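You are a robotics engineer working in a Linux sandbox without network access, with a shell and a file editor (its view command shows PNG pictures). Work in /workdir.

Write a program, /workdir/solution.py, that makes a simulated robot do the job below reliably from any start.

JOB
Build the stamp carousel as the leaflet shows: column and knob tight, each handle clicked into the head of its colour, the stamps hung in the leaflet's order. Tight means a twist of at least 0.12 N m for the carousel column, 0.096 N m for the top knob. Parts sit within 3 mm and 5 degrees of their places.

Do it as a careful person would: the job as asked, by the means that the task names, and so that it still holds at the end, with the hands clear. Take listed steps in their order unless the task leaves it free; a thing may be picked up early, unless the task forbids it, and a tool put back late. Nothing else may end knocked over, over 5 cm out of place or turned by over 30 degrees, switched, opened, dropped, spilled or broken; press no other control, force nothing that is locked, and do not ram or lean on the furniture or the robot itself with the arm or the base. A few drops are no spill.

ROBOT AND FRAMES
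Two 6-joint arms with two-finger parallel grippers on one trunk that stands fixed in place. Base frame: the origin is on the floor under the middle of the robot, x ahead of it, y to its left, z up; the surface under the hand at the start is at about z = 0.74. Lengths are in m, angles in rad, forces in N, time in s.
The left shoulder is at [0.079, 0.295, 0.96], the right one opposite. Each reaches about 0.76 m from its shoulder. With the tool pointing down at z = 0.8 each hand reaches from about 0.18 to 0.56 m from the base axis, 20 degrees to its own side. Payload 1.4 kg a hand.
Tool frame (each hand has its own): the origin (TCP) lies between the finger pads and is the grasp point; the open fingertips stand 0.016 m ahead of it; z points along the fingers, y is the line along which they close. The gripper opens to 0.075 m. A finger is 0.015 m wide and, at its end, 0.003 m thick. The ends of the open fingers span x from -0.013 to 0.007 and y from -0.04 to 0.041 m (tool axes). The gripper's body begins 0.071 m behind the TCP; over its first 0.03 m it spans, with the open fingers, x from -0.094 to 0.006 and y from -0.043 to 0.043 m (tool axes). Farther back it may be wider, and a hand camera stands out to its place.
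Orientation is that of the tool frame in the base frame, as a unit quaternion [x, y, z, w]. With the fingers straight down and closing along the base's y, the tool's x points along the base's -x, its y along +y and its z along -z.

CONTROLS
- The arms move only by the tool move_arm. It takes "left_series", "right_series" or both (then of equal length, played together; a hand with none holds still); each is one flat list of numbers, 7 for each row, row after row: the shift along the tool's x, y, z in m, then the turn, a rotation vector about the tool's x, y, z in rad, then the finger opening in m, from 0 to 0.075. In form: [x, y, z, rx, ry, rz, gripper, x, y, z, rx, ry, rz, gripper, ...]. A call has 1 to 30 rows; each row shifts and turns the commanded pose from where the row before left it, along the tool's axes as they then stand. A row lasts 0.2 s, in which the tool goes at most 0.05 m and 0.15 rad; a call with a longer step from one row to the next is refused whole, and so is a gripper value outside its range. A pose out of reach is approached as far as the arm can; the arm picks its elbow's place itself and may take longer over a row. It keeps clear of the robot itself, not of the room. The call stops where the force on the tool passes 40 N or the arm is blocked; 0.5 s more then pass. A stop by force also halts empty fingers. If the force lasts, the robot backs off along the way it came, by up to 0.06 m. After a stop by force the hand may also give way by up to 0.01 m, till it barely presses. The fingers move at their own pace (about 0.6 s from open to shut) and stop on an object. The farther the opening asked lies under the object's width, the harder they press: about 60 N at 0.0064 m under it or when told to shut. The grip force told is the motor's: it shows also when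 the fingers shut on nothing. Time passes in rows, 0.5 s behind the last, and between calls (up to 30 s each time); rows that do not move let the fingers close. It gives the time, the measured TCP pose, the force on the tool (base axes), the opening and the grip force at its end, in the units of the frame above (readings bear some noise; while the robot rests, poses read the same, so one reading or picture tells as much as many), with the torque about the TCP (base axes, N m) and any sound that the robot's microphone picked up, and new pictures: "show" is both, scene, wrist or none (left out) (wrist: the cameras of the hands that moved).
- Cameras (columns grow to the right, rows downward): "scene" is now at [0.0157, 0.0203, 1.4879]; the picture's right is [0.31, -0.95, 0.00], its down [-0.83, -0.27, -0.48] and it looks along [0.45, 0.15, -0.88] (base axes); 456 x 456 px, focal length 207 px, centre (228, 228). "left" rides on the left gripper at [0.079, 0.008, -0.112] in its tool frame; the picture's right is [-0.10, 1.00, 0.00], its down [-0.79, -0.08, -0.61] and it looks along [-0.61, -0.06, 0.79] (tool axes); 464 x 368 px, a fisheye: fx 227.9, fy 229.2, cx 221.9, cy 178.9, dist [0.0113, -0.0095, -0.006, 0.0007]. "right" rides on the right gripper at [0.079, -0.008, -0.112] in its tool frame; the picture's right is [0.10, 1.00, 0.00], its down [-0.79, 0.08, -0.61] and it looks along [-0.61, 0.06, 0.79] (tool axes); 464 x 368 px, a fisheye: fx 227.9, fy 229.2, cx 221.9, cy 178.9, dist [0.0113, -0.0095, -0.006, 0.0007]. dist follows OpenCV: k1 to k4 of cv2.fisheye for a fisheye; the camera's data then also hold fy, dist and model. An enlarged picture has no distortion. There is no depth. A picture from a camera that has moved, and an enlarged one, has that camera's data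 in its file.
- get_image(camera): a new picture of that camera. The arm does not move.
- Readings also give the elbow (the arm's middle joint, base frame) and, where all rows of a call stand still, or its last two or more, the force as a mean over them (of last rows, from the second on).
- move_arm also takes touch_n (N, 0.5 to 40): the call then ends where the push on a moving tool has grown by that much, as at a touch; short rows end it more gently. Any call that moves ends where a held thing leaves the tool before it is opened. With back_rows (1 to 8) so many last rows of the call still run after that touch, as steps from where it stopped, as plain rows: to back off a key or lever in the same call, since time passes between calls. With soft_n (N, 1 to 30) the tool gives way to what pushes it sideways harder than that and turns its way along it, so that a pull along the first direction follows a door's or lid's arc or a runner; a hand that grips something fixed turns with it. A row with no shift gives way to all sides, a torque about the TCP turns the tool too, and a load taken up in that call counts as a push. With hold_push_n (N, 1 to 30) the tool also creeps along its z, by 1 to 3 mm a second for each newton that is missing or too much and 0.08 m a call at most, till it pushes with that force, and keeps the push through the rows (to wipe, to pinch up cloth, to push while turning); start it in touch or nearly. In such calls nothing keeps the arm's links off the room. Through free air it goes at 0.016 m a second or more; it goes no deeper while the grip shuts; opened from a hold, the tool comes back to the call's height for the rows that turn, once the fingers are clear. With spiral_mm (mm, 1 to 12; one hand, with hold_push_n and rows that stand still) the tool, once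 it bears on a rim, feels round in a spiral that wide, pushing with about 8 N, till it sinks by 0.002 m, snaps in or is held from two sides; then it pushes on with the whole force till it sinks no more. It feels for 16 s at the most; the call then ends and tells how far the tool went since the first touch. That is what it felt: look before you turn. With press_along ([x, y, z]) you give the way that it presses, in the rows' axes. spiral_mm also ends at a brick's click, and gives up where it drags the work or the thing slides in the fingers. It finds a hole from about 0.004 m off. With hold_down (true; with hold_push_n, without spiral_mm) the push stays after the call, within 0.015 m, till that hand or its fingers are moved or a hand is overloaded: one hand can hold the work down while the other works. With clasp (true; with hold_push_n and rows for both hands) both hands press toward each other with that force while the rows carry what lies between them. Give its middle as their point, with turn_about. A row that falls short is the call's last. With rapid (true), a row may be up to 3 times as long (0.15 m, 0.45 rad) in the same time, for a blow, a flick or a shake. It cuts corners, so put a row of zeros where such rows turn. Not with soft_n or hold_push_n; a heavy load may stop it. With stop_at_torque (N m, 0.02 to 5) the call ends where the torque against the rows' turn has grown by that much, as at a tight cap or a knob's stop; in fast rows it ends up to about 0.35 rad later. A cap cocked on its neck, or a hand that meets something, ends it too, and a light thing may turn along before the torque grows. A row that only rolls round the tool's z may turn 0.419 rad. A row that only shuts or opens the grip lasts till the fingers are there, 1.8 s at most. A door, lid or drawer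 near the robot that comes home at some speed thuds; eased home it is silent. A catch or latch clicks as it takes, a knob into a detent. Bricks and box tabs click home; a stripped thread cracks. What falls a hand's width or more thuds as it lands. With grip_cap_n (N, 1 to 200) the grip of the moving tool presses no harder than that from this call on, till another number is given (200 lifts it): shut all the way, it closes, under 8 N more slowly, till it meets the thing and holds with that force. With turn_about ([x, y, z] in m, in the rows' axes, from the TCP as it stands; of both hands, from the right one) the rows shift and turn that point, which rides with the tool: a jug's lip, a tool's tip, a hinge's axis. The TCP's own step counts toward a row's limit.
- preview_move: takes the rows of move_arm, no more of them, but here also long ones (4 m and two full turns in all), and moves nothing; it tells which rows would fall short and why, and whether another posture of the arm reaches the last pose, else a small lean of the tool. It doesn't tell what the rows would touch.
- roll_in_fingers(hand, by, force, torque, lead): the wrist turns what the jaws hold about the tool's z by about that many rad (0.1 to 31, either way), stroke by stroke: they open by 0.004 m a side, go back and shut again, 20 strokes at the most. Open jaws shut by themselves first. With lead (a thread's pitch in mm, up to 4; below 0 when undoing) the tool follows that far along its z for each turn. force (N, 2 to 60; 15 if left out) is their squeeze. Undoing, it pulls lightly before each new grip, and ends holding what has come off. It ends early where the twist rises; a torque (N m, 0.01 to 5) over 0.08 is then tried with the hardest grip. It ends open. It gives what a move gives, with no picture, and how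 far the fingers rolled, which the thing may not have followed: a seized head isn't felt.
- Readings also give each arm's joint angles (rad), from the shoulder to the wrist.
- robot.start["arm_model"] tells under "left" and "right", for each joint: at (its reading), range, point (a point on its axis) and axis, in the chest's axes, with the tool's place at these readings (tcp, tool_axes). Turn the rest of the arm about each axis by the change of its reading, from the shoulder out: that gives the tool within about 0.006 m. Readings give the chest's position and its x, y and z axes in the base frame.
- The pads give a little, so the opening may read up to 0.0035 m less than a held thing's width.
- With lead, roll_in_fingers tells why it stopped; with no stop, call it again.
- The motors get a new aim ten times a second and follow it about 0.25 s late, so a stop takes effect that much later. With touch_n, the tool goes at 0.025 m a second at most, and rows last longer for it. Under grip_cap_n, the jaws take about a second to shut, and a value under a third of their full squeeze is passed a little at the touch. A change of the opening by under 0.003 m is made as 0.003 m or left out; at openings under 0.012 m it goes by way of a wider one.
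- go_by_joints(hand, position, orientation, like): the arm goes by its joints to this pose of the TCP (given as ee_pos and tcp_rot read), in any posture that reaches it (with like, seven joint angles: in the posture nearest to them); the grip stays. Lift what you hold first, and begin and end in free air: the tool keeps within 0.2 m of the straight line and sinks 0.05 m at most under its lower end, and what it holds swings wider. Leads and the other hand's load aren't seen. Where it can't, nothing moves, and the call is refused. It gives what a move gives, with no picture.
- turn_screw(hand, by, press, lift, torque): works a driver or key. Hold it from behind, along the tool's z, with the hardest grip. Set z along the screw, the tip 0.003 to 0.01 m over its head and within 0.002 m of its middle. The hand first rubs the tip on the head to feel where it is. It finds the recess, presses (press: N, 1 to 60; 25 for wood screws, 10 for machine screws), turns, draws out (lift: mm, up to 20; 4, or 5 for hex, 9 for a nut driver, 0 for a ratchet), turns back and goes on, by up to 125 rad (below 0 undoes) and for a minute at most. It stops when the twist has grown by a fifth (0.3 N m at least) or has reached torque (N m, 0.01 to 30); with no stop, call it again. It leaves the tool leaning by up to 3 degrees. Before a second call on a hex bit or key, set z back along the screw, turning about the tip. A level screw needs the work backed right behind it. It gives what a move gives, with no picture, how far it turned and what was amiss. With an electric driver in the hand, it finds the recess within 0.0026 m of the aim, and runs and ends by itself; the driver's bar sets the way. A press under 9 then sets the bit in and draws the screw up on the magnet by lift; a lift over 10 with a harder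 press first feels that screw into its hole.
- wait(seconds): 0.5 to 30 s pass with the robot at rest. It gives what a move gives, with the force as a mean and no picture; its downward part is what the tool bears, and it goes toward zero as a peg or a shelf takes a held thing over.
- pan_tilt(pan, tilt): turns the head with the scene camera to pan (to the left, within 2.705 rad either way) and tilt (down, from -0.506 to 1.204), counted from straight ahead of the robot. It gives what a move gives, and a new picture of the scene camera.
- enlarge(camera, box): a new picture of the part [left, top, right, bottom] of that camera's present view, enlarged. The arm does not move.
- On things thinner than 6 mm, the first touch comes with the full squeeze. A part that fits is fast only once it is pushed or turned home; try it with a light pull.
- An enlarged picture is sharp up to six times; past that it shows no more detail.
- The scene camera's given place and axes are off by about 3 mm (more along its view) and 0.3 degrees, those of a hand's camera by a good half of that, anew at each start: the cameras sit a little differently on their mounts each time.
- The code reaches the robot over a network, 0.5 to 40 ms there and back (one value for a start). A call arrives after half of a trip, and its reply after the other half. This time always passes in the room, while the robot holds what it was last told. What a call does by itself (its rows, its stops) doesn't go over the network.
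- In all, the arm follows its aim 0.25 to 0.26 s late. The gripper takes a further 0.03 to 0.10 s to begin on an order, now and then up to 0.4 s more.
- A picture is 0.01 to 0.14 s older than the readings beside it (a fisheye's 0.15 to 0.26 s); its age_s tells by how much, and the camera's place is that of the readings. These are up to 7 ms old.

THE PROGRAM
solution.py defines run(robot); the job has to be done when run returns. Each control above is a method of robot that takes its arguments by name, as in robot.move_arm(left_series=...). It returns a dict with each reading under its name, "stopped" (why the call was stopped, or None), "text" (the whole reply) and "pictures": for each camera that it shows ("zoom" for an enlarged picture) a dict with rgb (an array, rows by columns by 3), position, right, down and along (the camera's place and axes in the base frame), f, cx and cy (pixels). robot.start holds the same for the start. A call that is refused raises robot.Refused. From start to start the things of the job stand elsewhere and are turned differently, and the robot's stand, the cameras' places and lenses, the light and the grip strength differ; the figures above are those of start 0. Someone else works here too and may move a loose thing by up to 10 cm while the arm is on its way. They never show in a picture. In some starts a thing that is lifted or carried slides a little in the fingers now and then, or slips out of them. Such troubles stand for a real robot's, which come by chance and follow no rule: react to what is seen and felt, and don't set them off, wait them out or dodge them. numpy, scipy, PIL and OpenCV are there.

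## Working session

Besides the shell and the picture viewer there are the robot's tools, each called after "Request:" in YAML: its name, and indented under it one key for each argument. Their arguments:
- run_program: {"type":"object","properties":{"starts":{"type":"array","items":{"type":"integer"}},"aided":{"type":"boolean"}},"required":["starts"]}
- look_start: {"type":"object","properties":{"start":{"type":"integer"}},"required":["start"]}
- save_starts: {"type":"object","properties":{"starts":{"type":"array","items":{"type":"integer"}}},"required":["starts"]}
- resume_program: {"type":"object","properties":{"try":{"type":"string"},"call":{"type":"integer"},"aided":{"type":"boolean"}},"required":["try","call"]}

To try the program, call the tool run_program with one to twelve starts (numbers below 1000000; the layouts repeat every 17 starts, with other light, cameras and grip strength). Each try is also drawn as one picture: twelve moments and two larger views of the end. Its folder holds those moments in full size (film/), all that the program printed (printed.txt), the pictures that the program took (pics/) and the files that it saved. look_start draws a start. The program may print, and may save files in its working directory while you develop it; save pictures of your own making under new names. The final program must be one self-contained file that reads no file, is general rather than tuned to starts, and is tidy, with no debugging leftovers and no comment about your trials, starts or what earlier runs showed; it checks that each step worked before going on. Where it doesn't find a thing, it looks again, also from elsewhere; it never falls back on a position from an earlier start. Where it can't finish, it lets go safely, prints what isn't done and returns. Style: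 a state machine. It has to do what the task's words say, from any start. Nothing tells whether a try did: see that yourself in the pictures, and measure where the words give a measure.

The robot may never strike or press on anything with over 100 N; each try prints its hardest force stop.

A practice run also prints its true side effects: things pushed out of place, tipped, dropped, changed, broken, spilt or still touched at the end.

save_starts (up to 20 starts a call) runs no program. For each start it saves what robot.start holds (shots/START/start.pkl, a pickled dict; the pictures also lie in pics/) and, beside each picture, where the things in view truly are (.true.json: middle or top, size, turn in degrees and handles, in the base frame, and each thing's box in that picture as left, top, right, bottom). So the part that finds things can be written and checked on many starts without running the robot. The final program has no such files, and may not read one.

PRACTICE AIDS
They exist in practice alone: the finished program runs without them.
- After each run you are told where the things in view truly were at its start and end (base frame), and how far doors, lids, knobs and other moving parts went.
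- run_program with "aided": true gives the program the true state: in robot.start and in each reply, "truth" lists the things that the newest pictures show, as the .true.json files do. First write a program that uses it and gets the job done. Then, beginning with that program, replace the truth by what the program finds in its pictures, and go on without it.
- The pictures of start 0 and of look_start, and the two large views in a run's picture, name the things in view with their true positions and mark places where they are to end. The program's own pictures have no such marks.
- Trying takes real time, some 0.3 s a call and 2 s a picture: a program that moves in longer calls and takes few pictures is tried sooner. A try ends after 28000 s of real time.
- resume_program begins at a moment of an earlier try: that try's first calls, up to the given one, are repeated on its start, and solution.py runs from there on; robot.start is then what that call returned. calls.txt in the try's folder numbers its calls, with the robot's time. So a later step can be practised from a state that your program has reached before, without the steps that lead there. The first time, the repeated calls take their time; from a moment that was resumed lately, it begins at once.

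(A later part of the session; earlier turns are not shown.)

View /workdir/tmp/m.png

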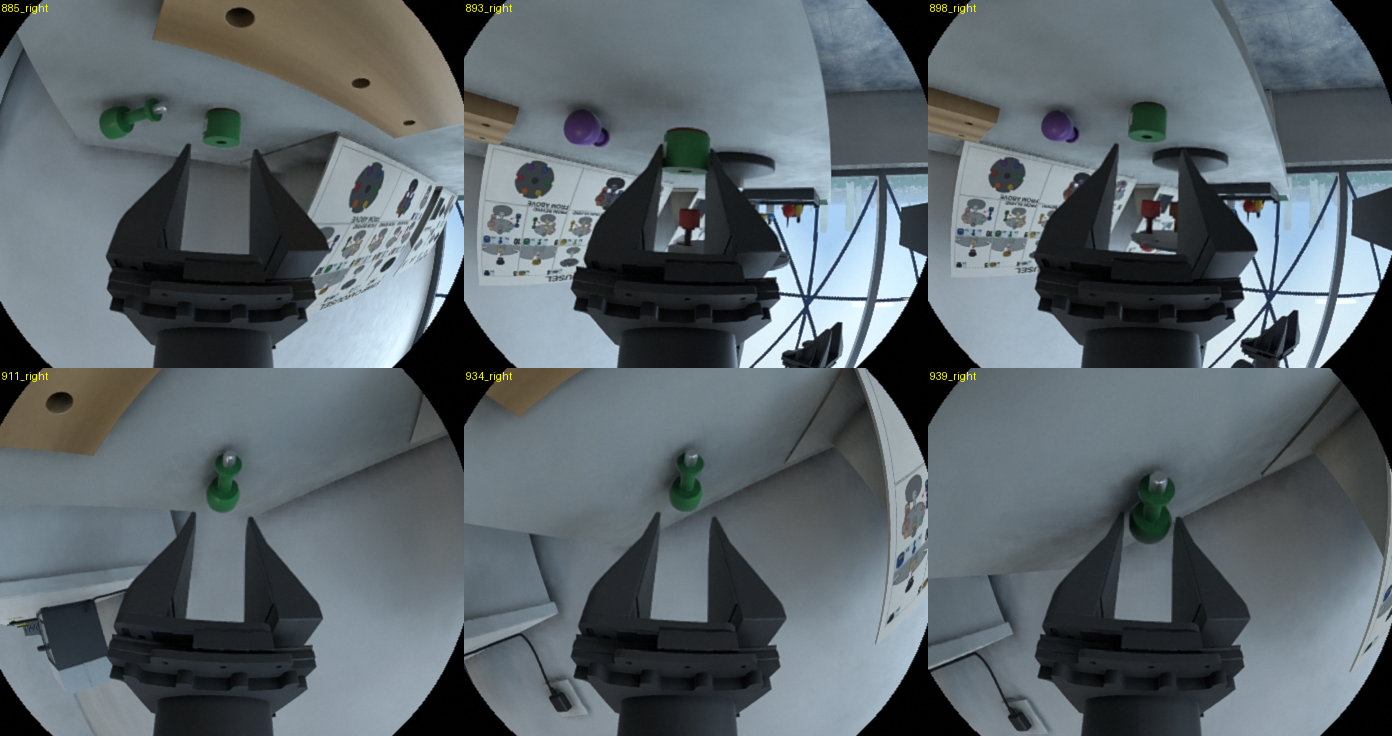

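```bash
cd /workdir/dev; cat src/50_job*
```

```text
# ---------------------------------------------------------------- the job

State = Enum('State', 'LOOK CALIBRATE CHOOSE CLEAR_SITE SLIDE_FOOT MOUNT TIGHTEN JOIN PRESS HANG RECOVER END')

# For the parts of the stand, in the leaflet's order: what each goes onto, the heights on that at which it is clear,
# meets it and is home, and the leans with which it may be held.
MOUNTS = {'column': ('foot', 0.042, 0.0343, 0.022, [0]), 'wheel': ('column', 0.149, 0.13, 0.095, range(-30, 41, 10)),
          'collar': ('column', 0.149, 0.13, 0.119, range(-20, 41, 10)), 'knob': ('column', 0.15, 0.142, 0.13, [0])}

# For the threaded parts: the height at which the thread takes, its pitch and its turns, and the squeeze at which
# the fingers slip a good way over the torque asked for.
THREADS = {'column': (0.027, 0.00125, 4, 50), 'knob': (0.1383, 0.001, 6, 16)}
PROOF_TORQUE = 0.18

# How high over the table the hand must be able to turn, to screw the knob on.
KNOB_GRIP = 0.188

JOIN_LEANS, HANG_LEANS = np.radians([50, 52.5, 55, 57.5, 60]), np.radians(range(-40, 51, 10))
PRESS_LEANS, PRESS_FORCES, FIRM_PUSH = np.radians(range(-30, 41, 10)), (8, 14, 19, 24, 28, 32), 24


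class Job(Hands):
    """The state machine. Each state does one step, checks it and gives the next state; a setback leads to RECOVER."""

    MOST_STEPS, MOST_SETBACKS = 400, 7

    def __init__(self, robot):
        super().__init__(robot)
        self.state, self.left, self.part, self.colour = State.LOOK, self.arms[0], None, None
        self.site, self.tight, self.first_slot = None, set(), None
        self.moves, self.reseats, self.setbacks = Counter(), Counter(), Counter()

    def run(self):
        for _ in range(self.MOST_STEPS):
            if self.state is not State.END:
                self.state = self.step()
        self.let_go()
        print('Not done: ' + ', '.join(self.undone()) if self.undone() else 'The stamp carousel is built.')

    def step(self):
        try:
            return getattr(self, 'on_' + self.state.name.lower())()
        except Exception as trouble:
            print('Setback:', trouble)
            self.setbacks[self.undone()[0] if self.undone() else None] += 1
            return State.RECOVER if max(self.setbacks.values()) < self.MOST_SETBACKS + 4 else State.END

    def undone(self):
        """The names of the parts that are not in their places yet, in the leaflet's order."""
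        names = [*MOUNTS, *(colour + ' stamp' for colour in ORDER)]
        return [name for name in names if name not in self.room.parts or not self.room[name].built
                or name in THREADS and name not in self.tight or self.ill_seated(self.room[name])]

    def ill_seated(self, part):
        if part.shape is not STAMP or self.reseats[part] > 1:
            return False
        return apart(STAMP, part.T, hanging(self.room['wheel'], self.first_slot + ORDER.index(part.colour))) > 0.0023

    def let_go(self):
        """Leave the hands empty and clear of the work, as far as that can be."""
        with suppress(Setback, self.robot.Refused):
            if self.held:
                self.put_by_feel()
            self.use(None)

    # choosing places

    def site_costs(self, P):
        """How much trouble it is to build at each point."""
        room, foot = self.room, self.room['foot'].place
        out = flat(P - SHOULDER['left'])
        cost = 4 * norm(flat(P - foot)) + 8 * np.maximum(0.26 - P[:, 1], 0) + 40 * np.maximum(np.abs(norm(out) - 0.335) - 0.035, 0)
        for part in room.loose():
            if part.shape is not WHEEL:
                way = np.min([norm(flat(P + t * (foot - P) - end)) for t in np.linspace(0, 1, 9) for end in carry(part.T, part.shape.ends)], 0)
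                near = np.minimum(norm(flat(P - part.place)), norm(flat(P + 0.06 * unit(out) - part.place)))
                cost += np.maximum(way < 0.08, (part.shape is not COLUMN) * np.clip((0.16 - near) / 0.04, 0, 1))
        heavy = [room['wheel'].item, room['block'].item]
        on_way = np.min([room.space(flat(P + t * (foot - P)), heavy, [0.002]) for t in np.linspace(0, 1, 9)], 0)
        over = pose(tool_axes(np.arctan2(out[:, 1], out[:, 0])), P + (TABLE + KNOB_GRIP) * UP)
        spare = np.nan_to_num(self.left.room_to_move(self.left.joints_for(over, -1.0)).min(1), nan=-1.0)
        lacks = [min(0.066, room.space(flat(foot), heavy, [0.002]) - 0.001) - on_way,
                 0.13 - room.space(P, [room['leaflet'].item, *room.fences]),
                 min(0.06, room.inland(foot)) - room.inland(P), 0.1 * (0.12 - spare)]
        return cost + sum((lack > 0) * (5 + 300 * lack) for lack in lacks)

    def ghost(self):
        return CAROUSEL, pose(p=self.site + TABLE * UP)

    def allowed(self, P, clear=0.14):
        """Whether parts may be put at these points: off the foot's way, and neither under nor behind the carousel."""
        if self.site is None:
            return np.ones(len(P), bool)
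        return ((beside(P, self.room['foot'].place, self.site) > 0.1) & (norm(P - self.site) > clear)
                & ((beside(P, self.site, 1.25 * self.site) > 0.1) | (clear < 0.14)))

    def in_the_way(self):
        """The loose parts that lie on the foot's way, or that could hardly be taken once the carousel stands."""
        room, found = self.room, []
        sliding = norm(flat(room['foot'].place - self.site)) > 0.012
        for part in room.loose():
            distance = norm(flat(part.place - self.site))
            if part.shape is WHEEL or distance > 0.3 and not sliding:
                continue
            if sliding and beside(carry(part.T, part.shape.skin), room['foot'].place, self.site).min() < 0.067:
                found.append(part)
            elif part.shape is not COLUMN and distance < 0.25 and self.moves[part] < 2:
                with room.fenced(self.ghost()):
                    grasps = room.grasps(self.arms, part, part.T, LEANS[::2])
                if distance < 0.11 or not grasps or grasps[0][0] < -1.6:
                    found.append(part)
        return found

    def plan_shift(self, part, picks, places, least=-np.inf):
        """The best pair of a rated grasp and a rated place for a part, after its merit."""
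        best = least, None, None
        for value, T in places if picks else ():
            if value + (picks[0][0] - 0.4) / 2 > best[0]:
                merit, grasp = self.room.match(picks, part, T, 2 * (best[0] - value))
                if grasp:
                    best = value + merit / 2, grasp, T
        return best

    def shift(self, part, grasp, T):
        self.moves[part] += 1
        self.pick(part, grasp)
        self.put(T)

    def improve(self, part, worth, least):
        """Move a part to, or toward, a place where its worth is more than least; tells whether it did."""
        room, tilt = self.room, part.shape.tilts[0]
        picks = room.grasps(self.arms, part, part.T)
        places = room.places(part, tilt, worth, lambda P: self.allowed(P, 0.1 if part.shape is COLUMN else 0.14))
        best = self.plan_shift(part, picks, places, least)
        if best[0] < -4.5 and places and places[0][0] > best[0] + 2:
            puts = best_first([entry for _, T in places[:3] for entry in room.grasps(self.arms, part, T)])
            for tilt in {0.0, part.shape.tilts[-1]} & set(part.shape.tilts):
                rest = part.shape.resting(tilt, 0)
                usable = best_first(sorted(puts, key=lambda entry: -entry[0] - entry[1].ease(rest))[:12])
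                stops = room.places(part, tilt, lambda: room.match(usable, part, part.T)[0] / 2 + places[0][0] - 1, self.allowed)
                best = max(best, self.plan_shift(part, picks, stops, best[0]), key=lambda entry: entry[0])
        if best[1]:
            self.shift(part, *best[1:])
        return bool(best[1])

    def ready(self, part, puts):
        """The best of these rated grasps with which to take a part; None if it was moved to a better place instead."""
        if not puts:
            raise Setback('no way to put the %s in its place' % part.name)
        merit, grasp = self.room.match(puts, part, part.T)
        least = merit + 0.3 + self.moves[part] / 2
        if least < puts[0][0] - 1.0 and self.improve(part, lambda: self.room.match(puts[:8], part, part.T)[0], least):
            return None
        if grasp is None:
            raise Setback('no way to take the %s' % part.name)
        return grasp

    def hangs(self, colour):
        """The slot for a stamp, and the rated grasps with which it can be hung there."""
        wheel, stamp = self.room['wheel'], self.room.parts.get(colour + ' stamp') or Part(colour, STAMP, colour)
        if self.first_slot is None:
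            out = flat(wheel.place - SHOULDER['left']) @ wheel.T[:3, :3]
            self.first_slot = round(np.arctan2(out[1], out[0]) * 3 / np.pi)
        slot = self.first_slot + ORDER.index(colour)
        return slot, self.room.grasps(self.arms, stamp, hanging(wheel, slot), HANG_LEANS, way_off(wheel, slot))

    def fits(self, head, handle):
        """The rated grasps with which a handle can be stood in its head."""
        return self.room.grasps(self.arms, handle, head.T @ pose(p=PEG_HOME * UP), JOIN_LEANS)

    def presses(self, handle, T):
        """The rated grasps with which a handle that stands at T can be pressed down."""
        return self.room.grasps(self.arms, handle, T, PRESS_LEANS, push=FIRM_PUSH)

    # the states

    def on_look(self):
        self.survey()
        if self.room.ground is None:
            if sum(part.T is None for part in self.room.parts.values()) > 4:
                raise Setback('too little of the kit is to be seen')
            self.room.stake_out()
        if not all(arm.cal.sightings for arm in self.arms):
            return State.CALIBRATE
        if self.room.missing():
            self.scout()
        return State.CHOOSE

    def on_calibrate(self):
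        for arm in self.arms[::-1]:
            if not arm.cal.sightings:
                self.calibrate(arm)
            if not arm.cal.sightings:
                raise Setback('the %s hand cannot tell where it is' % arm.side)
        return State.LOOK

    def on_choose(self):
        room, undone = self.room, self.undone()
        if not undone or self.setbacks[undone[0]] >= self.MOST_SETBACKS:
            return State.END
        name, self.colour = undone[0], undone[0].split()[0]
        needed = [part for part in room.missing() if part.name.startswith(self.colour) or part.shape in (FOOT, WHEEL, BLOCK, LEAFLET)]
        if not self.setbacks[name]:
            room.shunned = []
        if needed:
            needed[0].misses = []
            raise Setback('the %s is nowhere to be seen' % needed[0].name)
        if name == 'column' and not room[name].built:
            if self.site is None:
                P = np.vstack([flat(room['foot'].place), room.grid()])
                self.site = P[np.argmin(self.site_costs(P) + 0.3 * (np.arange(len(P)) > 0))]
            if self.in_the_way():
                return State.CLEAR_SITE
            if norm(flat(room['foot'].place - self.site)) > 0.012:
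                return State.SLIDE_FOOT
        if name in room.parts:
            self.part = room[name]
            return State.HANG if name not in MOUNTS else State.TIGHTEN if self.part.built else State.MOUNT
        head, handle = room.halves(self.colour)
        return State.PRESS if apart(HANDLE, handle.T, head.T @ pose(p=PEG_HOME * UP)) < 0.009 else State.JOIN

    def on_clear_site(self):
        room, best = self.room, (-np.inf, None)
        for part in sorted(self.in_the_way(), key=lambda part: (part.shape is COLUMN, self.moves[part])):
            picks = room.grasps(self.arms, part, part.T)
            leans = JOIN_LEANS[::2] if part.shape is HANDLE else [0.0]
            later = [(0.0, Grasp(arm, part.shape, 0, lean)) for arm in self.arms[:1 + (part.shape in (HEAD, HANDLE))] for lean in leans]
            plain = [(-1.0, Grasp(arm, part.shape, 0, lean + (part.shape is HANDLE) * np.pi / 2)) for arm in self.arms for lean in (0, 0.5, -0.5)]
            with room.fenced(self.ghost()):
                places = room.places(part, part.shape.tilts[0], lambda: room.match(later + plain, part, part.T)[0], self.allowed)
            best = max(best, (*self.plan_shift(part, picks, places), part), key=lambda entry: entry[0])
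            if best[0] > -2.5:
                break
        if best[1]:
            self.shift(best[3], *best[1:3])
        elif not self.improve(part, lambda: room.match(later, part, part.T)[0], -np.inf):
            raise Setback('no way to clear a place for the carousel')
        return State.LOOK

    def on_slide_foot(self):
        room, foot = self.room, self.room['foot']
        stops = [shifted(foot.T, t * flat(self.site - foot.place)) for t in (0, 0.5, 1)]
        grasps = [Grasp(self.left, FOOT, 0, lean) for lean in np.radians(range(-20, 56, 5))]
        merits = np.array([np.min([room.rate(grasp, foot, T) for T in stops], 0) for grasp in grasps])
        if merits.max() == -np.inf:
            raise Setback('no way to slide the foot')
        k, heading = np.unravel_index(merits.argmax(), merits.shape)
        self.drag(foot, grasps[k], heading, self.site)
        return State.LOOK

    def on_mount(self):
        room, part = self.room, self.part
        base, clear, mouth, seat, leans = MOUNTS[part.name]
        base = room[base]
        grasp = self.ready(part, room.grasps([self.left], part, base.T @ pose(p=seat * UP), np.radians(leans), (clear - seat) * UP))
        if grasp is None:
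            return State.LOOK
        self.pick(part, grasp)
        self.enter(base, clear, mouth, seat)
        part.built = True
        if part.name in THREADS:
            self.engage(base, *THREADS[part.name][:2])
            return State.TIGHTEN
        home = any(self.lower(base, seat - 0.001, force) < 0.0035 for force in (1, 3, 5, 8))
        if self.lower(base, seat - 0.006) < 0.0025:
            part.built, self.aloft = False, True
            raise Setback('the %s meets no seat' % part.name)
        self.release(seated(self.arm.T @ self.hold, base.T, seat))
        if self.sight(part, [self.look()]) < 0.5 and not home:
            raise Setback('the %s is not home' % part.name)
        return State.LOOK

    def on_tighten(self):
        part, (base, _, _, seat, _) = self.part, MOUNTS[self.part.name]
        base = self.room[base]
        if self.held is not part:
            part.T = seated(part.T, base.T, seat)
            self.take(part, Grasp(self.left, part.shape, 0, 0.0))
        self.screw(base, seat, *THREADS[part.name][1:], PROOF_TORQUE)
        self.tight.add(part.name)
        self.release(seated(self.arm.T @ self.hold, base.T, seat))
        return State.LOOK

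    def on_join(self):
        room = self.room
        head, handle = room.halves(self.colour)
        hangs, stamp = self.hangs(self.colour)[1][:6], Part('', STAMP, self.colour)
        picks = {(grasp.arm, grasp.grip, grasp.lean): merit for merit, grasp in room.grasps(self.arms, handle, handle.T, JOIN_LEANS)}

        def worth():
            joins = [merit + max(picks.get((grasp.arm, grasp.grip, grasp.lean), -2.2), -2.2)
                     for merit, grasp in self.fits(head, handle)]
            merit = max(joins, default=-np.inf) + max(room.match(hangs, stamp, head.T)[0] - hangs[0][0], -2.6)
            presses = self.presses(handle, shifted(head.T, PEG_HOME * UP + 0.01 * unit(head.place)))
            return merit + min(max((press for press, grasp in presses if grasp.grip < 2), default=-np.inf) + 1.5, 0)

        if not hangs:
            raise Setback('no way to hang the %s stamp' % self.colour)
        least = worth() + 0.5 + self.moves[head] / 2 if slant(head.T) < 0.2 and head.T[2, 3] < TABLE + 0.003 else -np.inf
        if least < -3.5 and self.improve(head, worth, least):
            return State.LOOK
        grasp = self.ready(handle, self.fits(head, handle))
        if grasp is None:
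            return State.LOOK
        self.pick(handle, grasp)
        for arm in self.arms:
            arm.clicked = False
        self.enter(head, PEG_CLEAR, PEG_MEETS, PEG_HOME)
        self.lower(head, PEG_HOME + 0.001, 1.0)
        self.release(head.T @ pose(p=(PEG_HOME + 0.0015) * UP))
        return State.LOOK

    def on_press(self):
        room = self.room
        head, handle = room.halves(self.colour)
        puts = self.hangs(self.colour)[1]
        steep = [(merit, grasp) for merit, grasp in puts if grasp.grip == 0 and abs(grasp.lean) < 0.4]
        onward = room.match(steep, Part('', STAMP, self.colour), head.T, puts[0][0] - 0.9)[1] if steep else None
        grasps = self.presses(handle, handle.T)
        if not (onward or grasps):
            self.moves[head] -= 4
            if self.improve(handle, lambda: 0.0, -np.inf):
                return State.LOOK
            raise Setback('no way to press the %s home' % handle.name)
        self.take(handle, Grasp(onward.arm, HANDLE, 0, onward.lean, FIRM_PUSH) if onward else grasps[0][1])
        with suppress(Setback):
            for force in PRESS_FORCES:
                if not any(arm.clicked for arm in self.arms):
                    self.lower(head, PEG_HOME, force)
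        if not any(arm.clicked for arm in self.arms) and self.setbacks[self.colour + ' stamp'] < 3:
            raise Setback('the %s did not click' % handle.name)
        self.part = self.held = room.join(self.colour)
        self.hold = self.hold @ pose(p=-PEG_HOME * UP)
        if onward:
            self.grasp = onward
            return State.HANG
        self.release(head.T)
        return State.LOOK

    def on_hang(self):
        stamp, wheel = self.part, self.room['wheel']
        slot, puts = self.hangs(self.colour)
        if stamp.built and puts:
            self.reseats[stamp] += 1
            self.take(stamp, puts[0][1])
        else:
            grasp = self.grasp if self.held is stamp else self.ready(stamp, puts)
            if grasp is None:
                return State.LOOK
            self.pick(stamp, grasp)
            self.hang(wheel, slot)
        self.seat(wheel, slot)
        return State.LOOK

    def on_recover(self):
        if self.arm:
            self.room.shunned += [] if self.has_lost() else [self.arm.T]
            self.get_clear(self.allowed)
        if not self.room['column'].built:
            self.site = None
        return State.LOOK


def run(robot):
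    Job(robot).run()
```

```bash
cd /workdir/dev; cat src/40_eyes*; cat src/30_arm*
```

```text
# ---------------------------------------------------------------- keeping track of the table

# How far a part may be from where it is thought to be, along and about each axis, at rest and when it leans on something.
LEVEL, LEANING = [0.004, 0.004, 1e-4, 1e-3, 1e-3, 0.08], [0.004, 0.004, 0.002, 0.08, 0.08, 0.08]
SQUARE = np.array([(1, 1, 0), (1, -1, 0), (-1, 1, 0), (-1, -1, 0)])

# The least merit at which a part counts as found in a plan view.
SURE = {COLUMN: 0.28, KNOB: 0.55}


class Eyes:
    """Brings the room up to date from pictures. One arm is at work at a time, and holds one part at the most."""

    def __init__(self, robot):
        self.robot, self.room = robot, Room()
        self.arms = [Arm(robot, side) for side in ('left', 'right')]
        self.arm = self.held = self.grasp = self.hold = None

    def others(self, skip=()):
        if self.held:
            self.held.T = self.arm.T @ self.hold
        return self.room.items(skip)

    def enlarged(self, view, P):
        """An enlarged picture that shows these points."""
        by_hand, uv = view.dist is not None, view.project(P) + 0.5
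        half = np.clip(np.ptp(uv, axis=0).max(), view.size[0] / 5.5, view.size.min()) / 2
        middle = np.clip((uv.min(0) + uv.max(0)) / 2, half, view.size - half)
        box = [float(v) for v in (*(middle - half), *(middle + half))]
        zoom = View(self.robot.enlarge(camera=self.arm.side if by_hand else 'scene', box=box)['pictures']['zoom'])
        zoom.T = view.T @ inv(view.told) @ zoom.told
        if by_hand:
            zoom.mask_hand(self.arm.T, self.arm.opening)
        return zoom

    def plan_view(self, view):
        tiles = [(x, y, 0.75) + 0.15 * SQUARE for x in (0.33, 0.62) for y in (-0.28, -0.02, 0.24, 0.5)]
        if self.room['leaflet'].T is None:
            tiles.append((0.7, 0.15, 0.85) + 0.3 * SQUARE)
        return Plan([view] + [self.enlarged(view, tile) for tile in tiles if view.shows(view.project(tile.mean(0)))])

    def follow_wheel(self, plan):
        """Refine the pose of the wheel, which has play on the column and tips toward the stamps that it bears."""
        wheel, stamps = self.room['wheel'], self.room.hung()
        if stamps:
            M, support, _ = fit([plan], [part.item for part in (wheel, *stamps)], carry(wheel.T, WHEEL.middle),
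                                np.repeat([1e-4, 0.05], 3), self.room.items([wheel, *stamps]), (6, 4, 2, 2))
            for part in (wheel, *stamps) if support > 0.5 and slant(M @ wheel.T) < 0.08 else ():
                part.T = M @ part.T

    def follow_carousel(self, plan):
        """Refine the pose of what is built, and strike off stamps that no longer hang on it."""
        room, foot, stamps = self.room, self.room['foot'], self.room.hung()
        self.follow_wheel(plan)
        if self.sight(foot, [plan]) < 0.5 and self.sight(foot, [plan], 0.11) < 0.5:
            return
        turns = [turned(np.eye(4), UP * k * np.pi / 3, foot.place) for k in range(6)]
        M = max(turns, key=lambda M: sum(plan.shows_bulb(stamp, M @ stamp.T) for stamp in stamps))
        for part in room.group(foot):
            part.T = M @ part.T
        self.follow_wheel(plan)
        for stamp in stamps:
            if plan.shows_bulb(stamp, stamp.T):
                stamp.T = fit([plan], [stamp.item], stamp.place, LEVEL, room.items([stamp]), (6, 4, 2, 2))[0] @ stamp.T
            else:
                stamp.T, stamp.built = None, False

    def confirm(self, plan):
        """The parts that the plan view doesn't show where they were thought to be."""
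        room, unseen = self.room, []
        begun = len(room.group(room['foot'])) > 1
        if begun:
            self.follow_carousel(plan)
        for part in room.parts.values():
            if part.T is None:
                unseen.append(part)
            elif not (part.shape is LEAFLET or part.built and begun):
                others = room.items([part])
                merit, T = plan.judge(*part.item, others, plan.paint_of(part))
                if merit * part.trust(T) < SURE.get(part.shape, 0.5) or plan.stacked(part.shape, T, others)[2, 3] > T[2, 3]:
                    unseen.append(part)
                elif apart(part.shape, T, part.T) > 0.0015 or part.shape is WHEEL:
                    part.T = T
        return unseen

    def paired(self, plan, part):
        """Whether a head or a handle is found with the handle standing in the head, where each hides much of the other."""
        if part.shape not in (HEAD, HANDLE):
            return False
        head, handle = self.room.halves(part.colour)
        merit, T = plan.find(Part('', STAMP, part.colour), self.room.items([head, handle]))
        if merit < 0.57 or slant(T) > 0.1:
            return False
        head.T, handle.T = T, T @ pose(p=(PEG_HOME + 0.001) * UP)
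        return True

    def seek(self, plan, parts):
        """Find these parts in a plan view; one that isn't found keeps its pose only if that is out of sight."""
        room, parts = self.room, [part for part in parts if not self.paired(plan, part)]
        plan.claim_only(room.items(parts) + room.fences)
        while parts:
            others, part = room.items(parts), parts.pop(0)
            holes = [room['block'].T @ pose(p=(x, y, 0.006)) for x, y, _, _ in BLOCK.marks
                     if part.shape is HANDLE and room['block'].T is not None]
            merit, T = plan.find(part, others, holes, fallen=bool(part.misses))
            if merit > SURE.get(part.shape, 0.45):
                part.T = T
                plan.claim(*part.item)
            elif part.T is not None and (plan.hidden(part, others) < 0.15 or part.trust(part.T) < 1):
                part.T = None

    def seek_fallen(self, plan):
        """Find missing small parts that lie on the wheel or lean on something, even on the leaflet with its pictures of them."""
        room, wheel = self.room, self.room['wheel']
        for part in room.missing() if room.ground is not None else ():
            if part.shape.size < SMALL:
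                plan.claim_only([other.item for other in room.loose() if other.T is not None] + room.fences)
                found = plan.on_wheel(part, wheel.T, room.items()) if wheel.built else []
                found += [plan.find(part, room.items(), fallen=True)] if part.shape in (HANDLE, STAMP) else []
                part.T = best_first([(0.3, None), *found])[0][1]

    def look(self, reach=0):
        """Take a picture with the hand, and correct the arm by the things that it shows."""
        arm, unfit = self.arm, [self.room['leaflet'], self.room['column'], self.held]
        view = View(arm.picture(), arm.camera)
        view.mask_hand(arm.T, arm.opening)
        anchors, others = self.others(unfit), [part.item for part in unfit if part and part.T is not None]
        support, info, T = locate(view, anchors, others, reach)
        if support < 0.65 and not reach:
            wide = locate(view, anchors, others, 12)
            support, info, T = wide if wide[0] > support + 0.15 else (support, info, T)
        if support > 0.5:
            arm.cal.learn(arm.q, arm.aim - arm.q, T, info)
            arm.cal.base = T @ inv(arm.camera) @ arm.cal.base
        view.T = arm.camera
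        return view

    def sight(self, part, views, reach=0.015):
        """Refine the pose of a part that is at rest, and tell how well the pictures bear it out."""
        group = self.room.group(part)
        plain = [member for member in group if member.shape is not COLUMN and member is not self.held] or group
        others, lead = self.others(plain), max(plain, key=lambda member: member.shape.radius)
        if lead.shape is COLUMN:
            starts = [(0.006, np.linspace(-0.06, 0.06, 13), others, 0.0005)]
        else:
            starts = [None, (reach, np.linspace(-0.5, 0.5, 15), others, max(0.0012, reach / 40))]
        best, sigma = (0.3, np.eye(4)), LEVEL if part.built or not lead.shape.leans(lead.T) else LEANING
        for start in starts:
            M = search(views, *lead.item, *start)[1] @ inv(lead.T) if start else np.eye(4)
            fine, support, _ = fit(views, [(member.shape, M @ member.T) for member in plain], carry(M, lead.place), sigma,
                                   others, (2, 2) if lead.shape is COLUMN else (6, 4, 2, 2))
            if support > best[0] + 0.1:
                best = support, fine @ M
            if support > 0.72:
                break
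        for member in group:
            member.T = best[1] @ member.T
        return best[0]

    def check_hold(self, views):
        """Refine the pose of the held part in the hand. Its depth is kept unless it has clearly slid."""
        part, tool = self.held, self.arm.T
        others, about = self.others([part]), carry(part.T, self.grasp.height * UP)

        def refit(T, depth, tilt):
            M, support, _ = fit(views, [(part.shape, T)], about, [0.003, 0.002, depth, 0.003, tilt, 0.003], others,
                                (10, 8, 5, 3, 2, 2), tool[:3, :3])
            return support, M @ T

        support, T = refit(part.T, 0.002, 0.05)
        if support < 0.7:
            slides = np.array([x * tool[:3, 0] + z * tool[:3, 2] for x in np.linspace(-0.012, 0.012, 25) for z in np.linspace(-0.012, 0.018, 21)])
            tilts = [turned(part.T, tilt * tool[:3, 1], about) for tilt in np.linspace(-0.5, 0.5, 21)]
            matches = np.array([sum(view.match(part.shape, tilted, slides, others) for view in views) for tilted in tilts])
            k, j = np.unravel_index(matches.argmax(), matches.shape)
            wide = refit(shifted(tilts[k], slides[j]), 0.002, 0.05)
            doubt = 25 * norm(carry(wide[1] @ inv(part.T), about) - about) * (support > 0.4)
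            support, T = wide if wide[0] > support + 0.13 + doubt else (support, T)
        M = T @ inv(part.T)
        if abs((carry(M, about) - about) @ tool[:3, 2]) < 0.0018 and norm(rotvec(M[:3, :3])) * part.shape.length < 0.0012:
            kept = refit(part.T, 0.00005, 0.003)
            support, T = kept if kept[0] > support - 0.1 else (support, T)
        if support < 0.35:
            raise Setback('the %s is not in the fingers as it was' % part.name)
        part.T, self.hold = T, inv(tool) @ T
        return support
# ---------------------------------------------------------------- one arm

class Setback(Exception):
    """A step did not go as meant; the job looks round and takes it up again."""


STIFFNESS = np.array([80, 80, 80, 12, 10, 10])


class Calibration:
    """How the true arm differs from its readings, learnt from sightings by the hand camera.

    A joint has an offset, sags under the arm's weight, gives under its motor's pull (the aim less the reading),
    and has play."""

    BASE, MOUNT, OFFSET, SAG, GIVE, PLAY = (slice(6 * k, 6 * k + 6) for k in range(6))
    USUAL = np.r_[np.zeros(18), 0, 0, 0, 3, 2, 0, -250, -90, -40, -150, -180, -150, 1.5, 0, 0, 1.5, 1.2, 1] / 1000
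    SPREAD = np.r_[20, 20, 20, 25, 25, 25, 1.5, 1.5, 1.5, 3, 3, 3, 30, 40, 40, 60, 60, 60,
                   0.1, 1.5, 2, 5, 5, 3, 70, 40, 30, 60, 60, 60, 0.5, 0.1, 0.1, 1.5, 1.5, 1.5] / 1000

    def __init__(self, side):
        self.side, self.sightings = side, []
        self.use(self.USUAL.copy())

    def use(self, x):
        self.x = x
        self.base = moved(np.eye(4), x[self.BASE], SHOULDER[self.side])
        self.mount = camera_mount(self.side) @ moved(np.eye(4), x[self.MOUNT], np.zeros(3))

    def causes(self, q, pull):
        load = gravity_load(self.side, q)
        return np.array([np.ones(6), load, pull, np.tanh((load / STIFFNESS - pull) / [0.0015, 1, 1, 0.005, 0.005, 0.005])])

    def error(self, causes):
        return (self.x[12:].reshape(4, 6) * causes).sum(0)

    def learn(self, q, pull, camera, info):
        floor = np.diag(np.repeat([0.0004, 0.0015], 3) ** 2)
        info = np.linalg.inv(np.linalg.inv(info + np.eye(6)) + floor)
        self.sightings = self.sightings[:10] + self.sightings[10:][-30:] + [(q, self.causes(q, pull), camera, info)]
        for _ in range(4 if len(self.sightings) < 10 else 1):
            H = np.diag(self.SPREAD ** -2.0)
            b = H @ (self.USUAL - self.x)
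            for q, causes, camera, info in self.sightings:
                a = q + self.error(causes)
                own = chain(self.side, a)[0] @ self.mount
                T = self.base @ own
                Jq = np.kron(np.eye(2), self.base[:3, :3]) @ jacobian(self.side, a, own[:3, 3])
                Jb = np.eye(6)
                Jb[:3, 3:] = np.cross(np.eye(3), T[:3, 3] - SHOULDER[self.side]).T
                J = np.hstack([Jb, np.kron(np.eye(2), T[:3, :3]), *(Jq * cause for cause in causes)])
                miss = np.r_[camera[:3, 3] - T[:3, 3], rotvec(camera[:3, :3] @ T[:3, :3].T)]
                W = info / (1 + miss @ info @ miss / 30)
                H, b = H + J.T @ W @ J, b + J.T @ W @ miss
            self.use(self.x + np.linalg.solve(H, b))


class Arm:
    """Moves one arm in true joint angles (a), making up for its friction and its calibration."""

    LEAST_STEP = np.array([1.0, 7.0, 4.0, 3.0, 3.0, 2.0]) / 1000
    EARLY = np.array([0, 0, 0, 0.4, 0.5, 0.5])
    RESTING = np.array([0.5, 0, 0, 0, 0.3, 0.3])

    # How far a motor's aim must lead its reading, plainly and for each N m of load, and how far that load makes it droop.
    FRICTION, LOAD_FRICTION, DROOP = np.array([(9.5, 7.2, 4.2, 10.1, 11.5, 11.4), (0, 1.9, 1.8, 6, 13, 0), (0, 0.4, 0.5, 1, 6.6, 0)]) / 1000

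    def __init__(self, robot, side):
        self.robot, self.side, self.cal = robot, side, Calibration(side)
        self.trim = np.zeros((2, 6))
        self.take_readings(robot.start)
        self.grip, self.weight, self.clicked = min(self.opening, 0.075), 0.0, False
        self.reset_aim()

    def take_readings(self, reply):
        self.q, self.opening, self.reply = read_joints(self.side, reply), reply[self.side + '_opening'], reply

    @property
    def a(self):
        return self.q + self.cal.error(self.cal.causes(self.q, self.aim - self.q))

    @property
    def T(self):
        return self.pose_at(self.a)

    @property
    def camera(self):
        return self.T @ self.cal.mount

    def pose_at(self, a):
        return self.cal.base @ chain(self.side, a)[0]

    def room_to_move(self, a):
        """How far each joint is from its ends. The straighter the elbow, the farther the wrist may be from where it is read."""
        q = a - self.cal.x[Calibration.OFFSET]
        room = np.minimum(np.minimum(q, a) - LOWEST, HIGHEST - np.maximum(q, a))
        room[..., 3] -= 0.04 / np.maximum(a[..., 2] - FORE_BEND, 0.2)
        return room

    def joints_for(self, T, spare=0.035):
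        a = inverse_chain(self.side, inv(self.cal.base) @ T)
        return np.where(np.all(self.room_to_move(a) > spare, -1)[..., None], a, np.nan)

    def send(self, aims, grip, **options):
        """Command the motors through these angles. Long steps are split, and no rounding of a row is left to add up."""
        rows = []
        for aim in aims:
            aim = np.clip(aim, LOWEST - [0, 0, 0.08, 0, 0, 0] + 0.004, HIGHEST - 0.004)
            for count in range(1, 40):
                T = chain(self.side, np.linspace(self.aim, aim, count + 1))[0]
                steps = inv(T[:-1]) @ T[1:]
                if norm(steps[:, :3, 3]).max() < 0.048 and norm(rotvec(steps[:, :3, :3])).max() < 0.145:
                    break
            for goal in T[1:]:
                step = inv(self.told) @ goal
                rows.append(np.r_[step[:3, 3], rotvec(step[:3, :3]), grip].round(4))
                self.told = self.told @ pose(rot(rows[-1][3:6]), rows[-1][:3])
            self.aim = aim
        self.grip = grip
        for first in range(0, len(rows), 30):
            self.take_readings(self.robot.move_arm(**{self.side + '_series': np.ravel(rows[first:first + 30]).tolist()}, **options))
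            self.clicked |= any(word in str(self.reply.get('heard')) for word in ('snap', 'click'))
            reason = self.reply['stopped'] or 'out of reach' in self.reply['text'] and 'a pose is out of reach'
            if reason:
                self.reset_aim()
                raise Setback('the %s arm stopped: %s' % (self.side, reason))

    def reset_aim(self):
        """Set the commanded pose to where the arm is, which also clears the drift that many relative rows add up to."""
        T = chain(self.side, self.q)[0]
        position, orientation = T[:3, 3].round(4), Rot.from_matrix(T[:3, :3]).as_quat().round(4)
        self.aim, self.told = self.q, pose(Rot.from_quat(orientation).as_matrix(), position)
        with suppress(self.robot.Refused):
            self.take_readings(self.robot.go_by_joints(hand=self.side, position=position.tolist(), orientation=orientation.tolist()))

    def aim_for(self, a, force, way):
        """The aims that bring the joints to these true angles, each moving its way, while the tool gives a force."""
        torque, load = jacobian(self.side, a)[:3].T @ (force + self.weight * UP), gravity_load(self.side, a)
        pull = torque / STIFFNESS
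        lead = way * (self.FRICTION + self.LOAD_FRICTION * np.abs(load - torque)) - self.DROOP * load
        lead += (self.trim * [1 + way, 1 - way]).mean(0)
        return a + pull + lead - self.cal.error(self.cal.causes(a - self.cal.x[Calibration.OFFSET], pull))

    def follow(self, path, grip=None, force=(0, 0, 0), dwell=2, **options):
        """Lead each motor past its friction along true joint angles. Gives what each fell short by, and its last run."""
        aims, way, now, run = [], self.RESTING, self.a, np.zeros(6)
        for a in path:
            step = np.where(np.abs(a - now) > 0.0007, a - now, 0)
            way = np.where(step, np.sign(step), way)
            now, run = now + step, np.where(step * run < 0, 0, run) + step
            aims.append(self.aim_for(now, force, way))
        aims = list(aims + self.EARLY * np.diff([*path, path[-1]], axis=0))
        aims += [aims[-1]] * dwell + [self.aim_for(now, force, self.RESTING)]
        self.send(aims, self.grip if grip is None else grip, **options)
        return now - self.a, run

    def move(self, path, grip=None, least=0.008, gain=0.1, **options):
        """Follow a path through free air, and learn the friction from what it falls short by."""
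        short, run = self.follow(path, grip, **options)
        if np.abs(short).max() > 0.09 or norm(jacobian(self.side, self.a)[:3] @ short) > 0.02:
            self.reset_aim()
            raise Setback('the %s arm did not get to where it was sent' % self.side)
        self.trim = np.clip(self.trim + gain * np.clip(short, -0.008, 0.008) * [run > least, run < -least], -0.02, 0.02)

    def line(self, T, about=(0, 0, 0), step=0.006, partly=False):
        """Joint angles on a straight way to the tool pose T, or on as much of it as is in reach."""
        path = self.joints_for(slide(self.T, T, about, step), 0.0)
        reached = ~np.isnan(path).any(1)
        if not (partly or reached.all()):
            raise Setback('a straight move is out of reach of the %s arm' % self.side)
        return path[reached] if reached.any() else self.a[None]

    def settle(self, T, about):
        """Bring a point of the tool over its place in T by small steps of as few joints as will do."""
        scale, trim = np.array([1, 1, 0.35, 0.04, 0.04, 0.02]), self.trim
        for within in np.linspace(0.0007, 0.0021, 7):
            now = self.T
            miss = scale * np.r_[carry(T, about) - carry(now, about), rotvec(T[:3, :3] @ now[:3, :3].T)]
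            if norm(miss[:3]) < within and norm(miss[3:]) < 1.4 * within:
                break
            a = self.a
            J = scale[:, None] * (np.kron(np.eye(2), self.cal.base[:3, :3]) @
                                  jacobian(self.side, a, carry(chain(self.side, a)[0], about)))
            steps = []
            for used in (np.arange(1, 64)[:, None] >> np.arange(6)) & 1:
                step = np.linalg.lstsq(J * used, miss, rcond=None)[0] * used
                doubt = used * (0.001 + np.maximum(self.LEAST_STEP - np.abs(step), 0))
                steps.append((np.sum((J @ step - miss) ** 2) + np.sum((J * doubt) ** 2), step))
            self.move([a + min(steps, key=lambda entry: entry[0])[1]], least=0.001, gain=0.4)
        self.trim = trim

    def take_aim(self, tip, goal, within=0.0004):
        """Set the arm so that the shoulder alone would lower a point of the tool to the goal. Gives the angles there.

        Short steps stick, so a joint that is off backs away and takes a run-up."""
        extra = np.zeros(6)
        for left in range(8, -1, -1):
            a = self.a
            point = carry(chain(self.side, a)[0], tip)
            J = self.cal.base[:3, :3] @ jacobian(self.side, a, point)[:3]
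            levers = np.cross(unit(J[:, 0]), unit(J[:, 1])) @ J
            used = [0, 1, 3 if abs(levers[3]) > 0.5 * abs(levers[2]) else 2]
            step = np.zeros(6)
            step[used] = np.linalg.solve(J[:, used], goal - carry(self.cal.base, point))
            if np.abs(step).max() > 0.08:
                raise Setback('the %s arm is not where it should be' % self.side)
            levers[:2] = norm(J[:, 0]), 0
            off = np.abs(step * levers) > within * (1 + (left < 4) / 2)
            if not left or not off.any():
                return a + step * (np.arange(6) == 1)
            run_up = 0.004 * off * np.where(J[2] > 0.02, 1, -1)
            self.follow([a + (step + extra) * off + k * run_up for k in (3, 3, 2, 1, 0)], dwell=1)
            extra += 0.5 * off * np.clip(a + step - self.a, -0.008, 0.008)

    def paced(self, corners, step=0.035, turn=0.12):
        """Joint angles for each row through the corners, easing in and out."""
        corners = np.array([self.a, *corners])
        fine = np.concatenate([corners[:1]] + [np.linspace(a, b, 9)[1:] for a, b in zip(corners, corners[1:])])
        T = chain(self.side, fine)[0]
        steps = inv(T[:-1]) @ T[1:]
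        time = np.r_[0, np.cumsum(np.maximum(norm(steps[:, :3, 3]) / step, norm(rotvec(steps[:, :3, :3])) / turn) + 1e-9)]
        t = np.linspace(0, 1, int(time[-1] * 1.2) + 3)[1:]
        t = time[-1] * (t - 0.8 * np.sin(2 * np.pi * t) / (2 * np.pi) * np.abs(1 - 2 * t))
        return np.stack([np.interp(t, time, fine[:, j]) for j in range(6)], 1)

    def picture(self):
        """A picture from the hand. It is older than the readings, so it counts only once these have stood still."""
        for _ in range(5):
            before = self.q
            self.send([self.aim], self.grip, show='wrist')
            if np.abs(self.q - before).max() < 0.003:
                break
        return self.reply['pictures'][self.side]

    def set_grip(self, opening, **options):
        self.send([self.aim] * 2, opening, **options)
```

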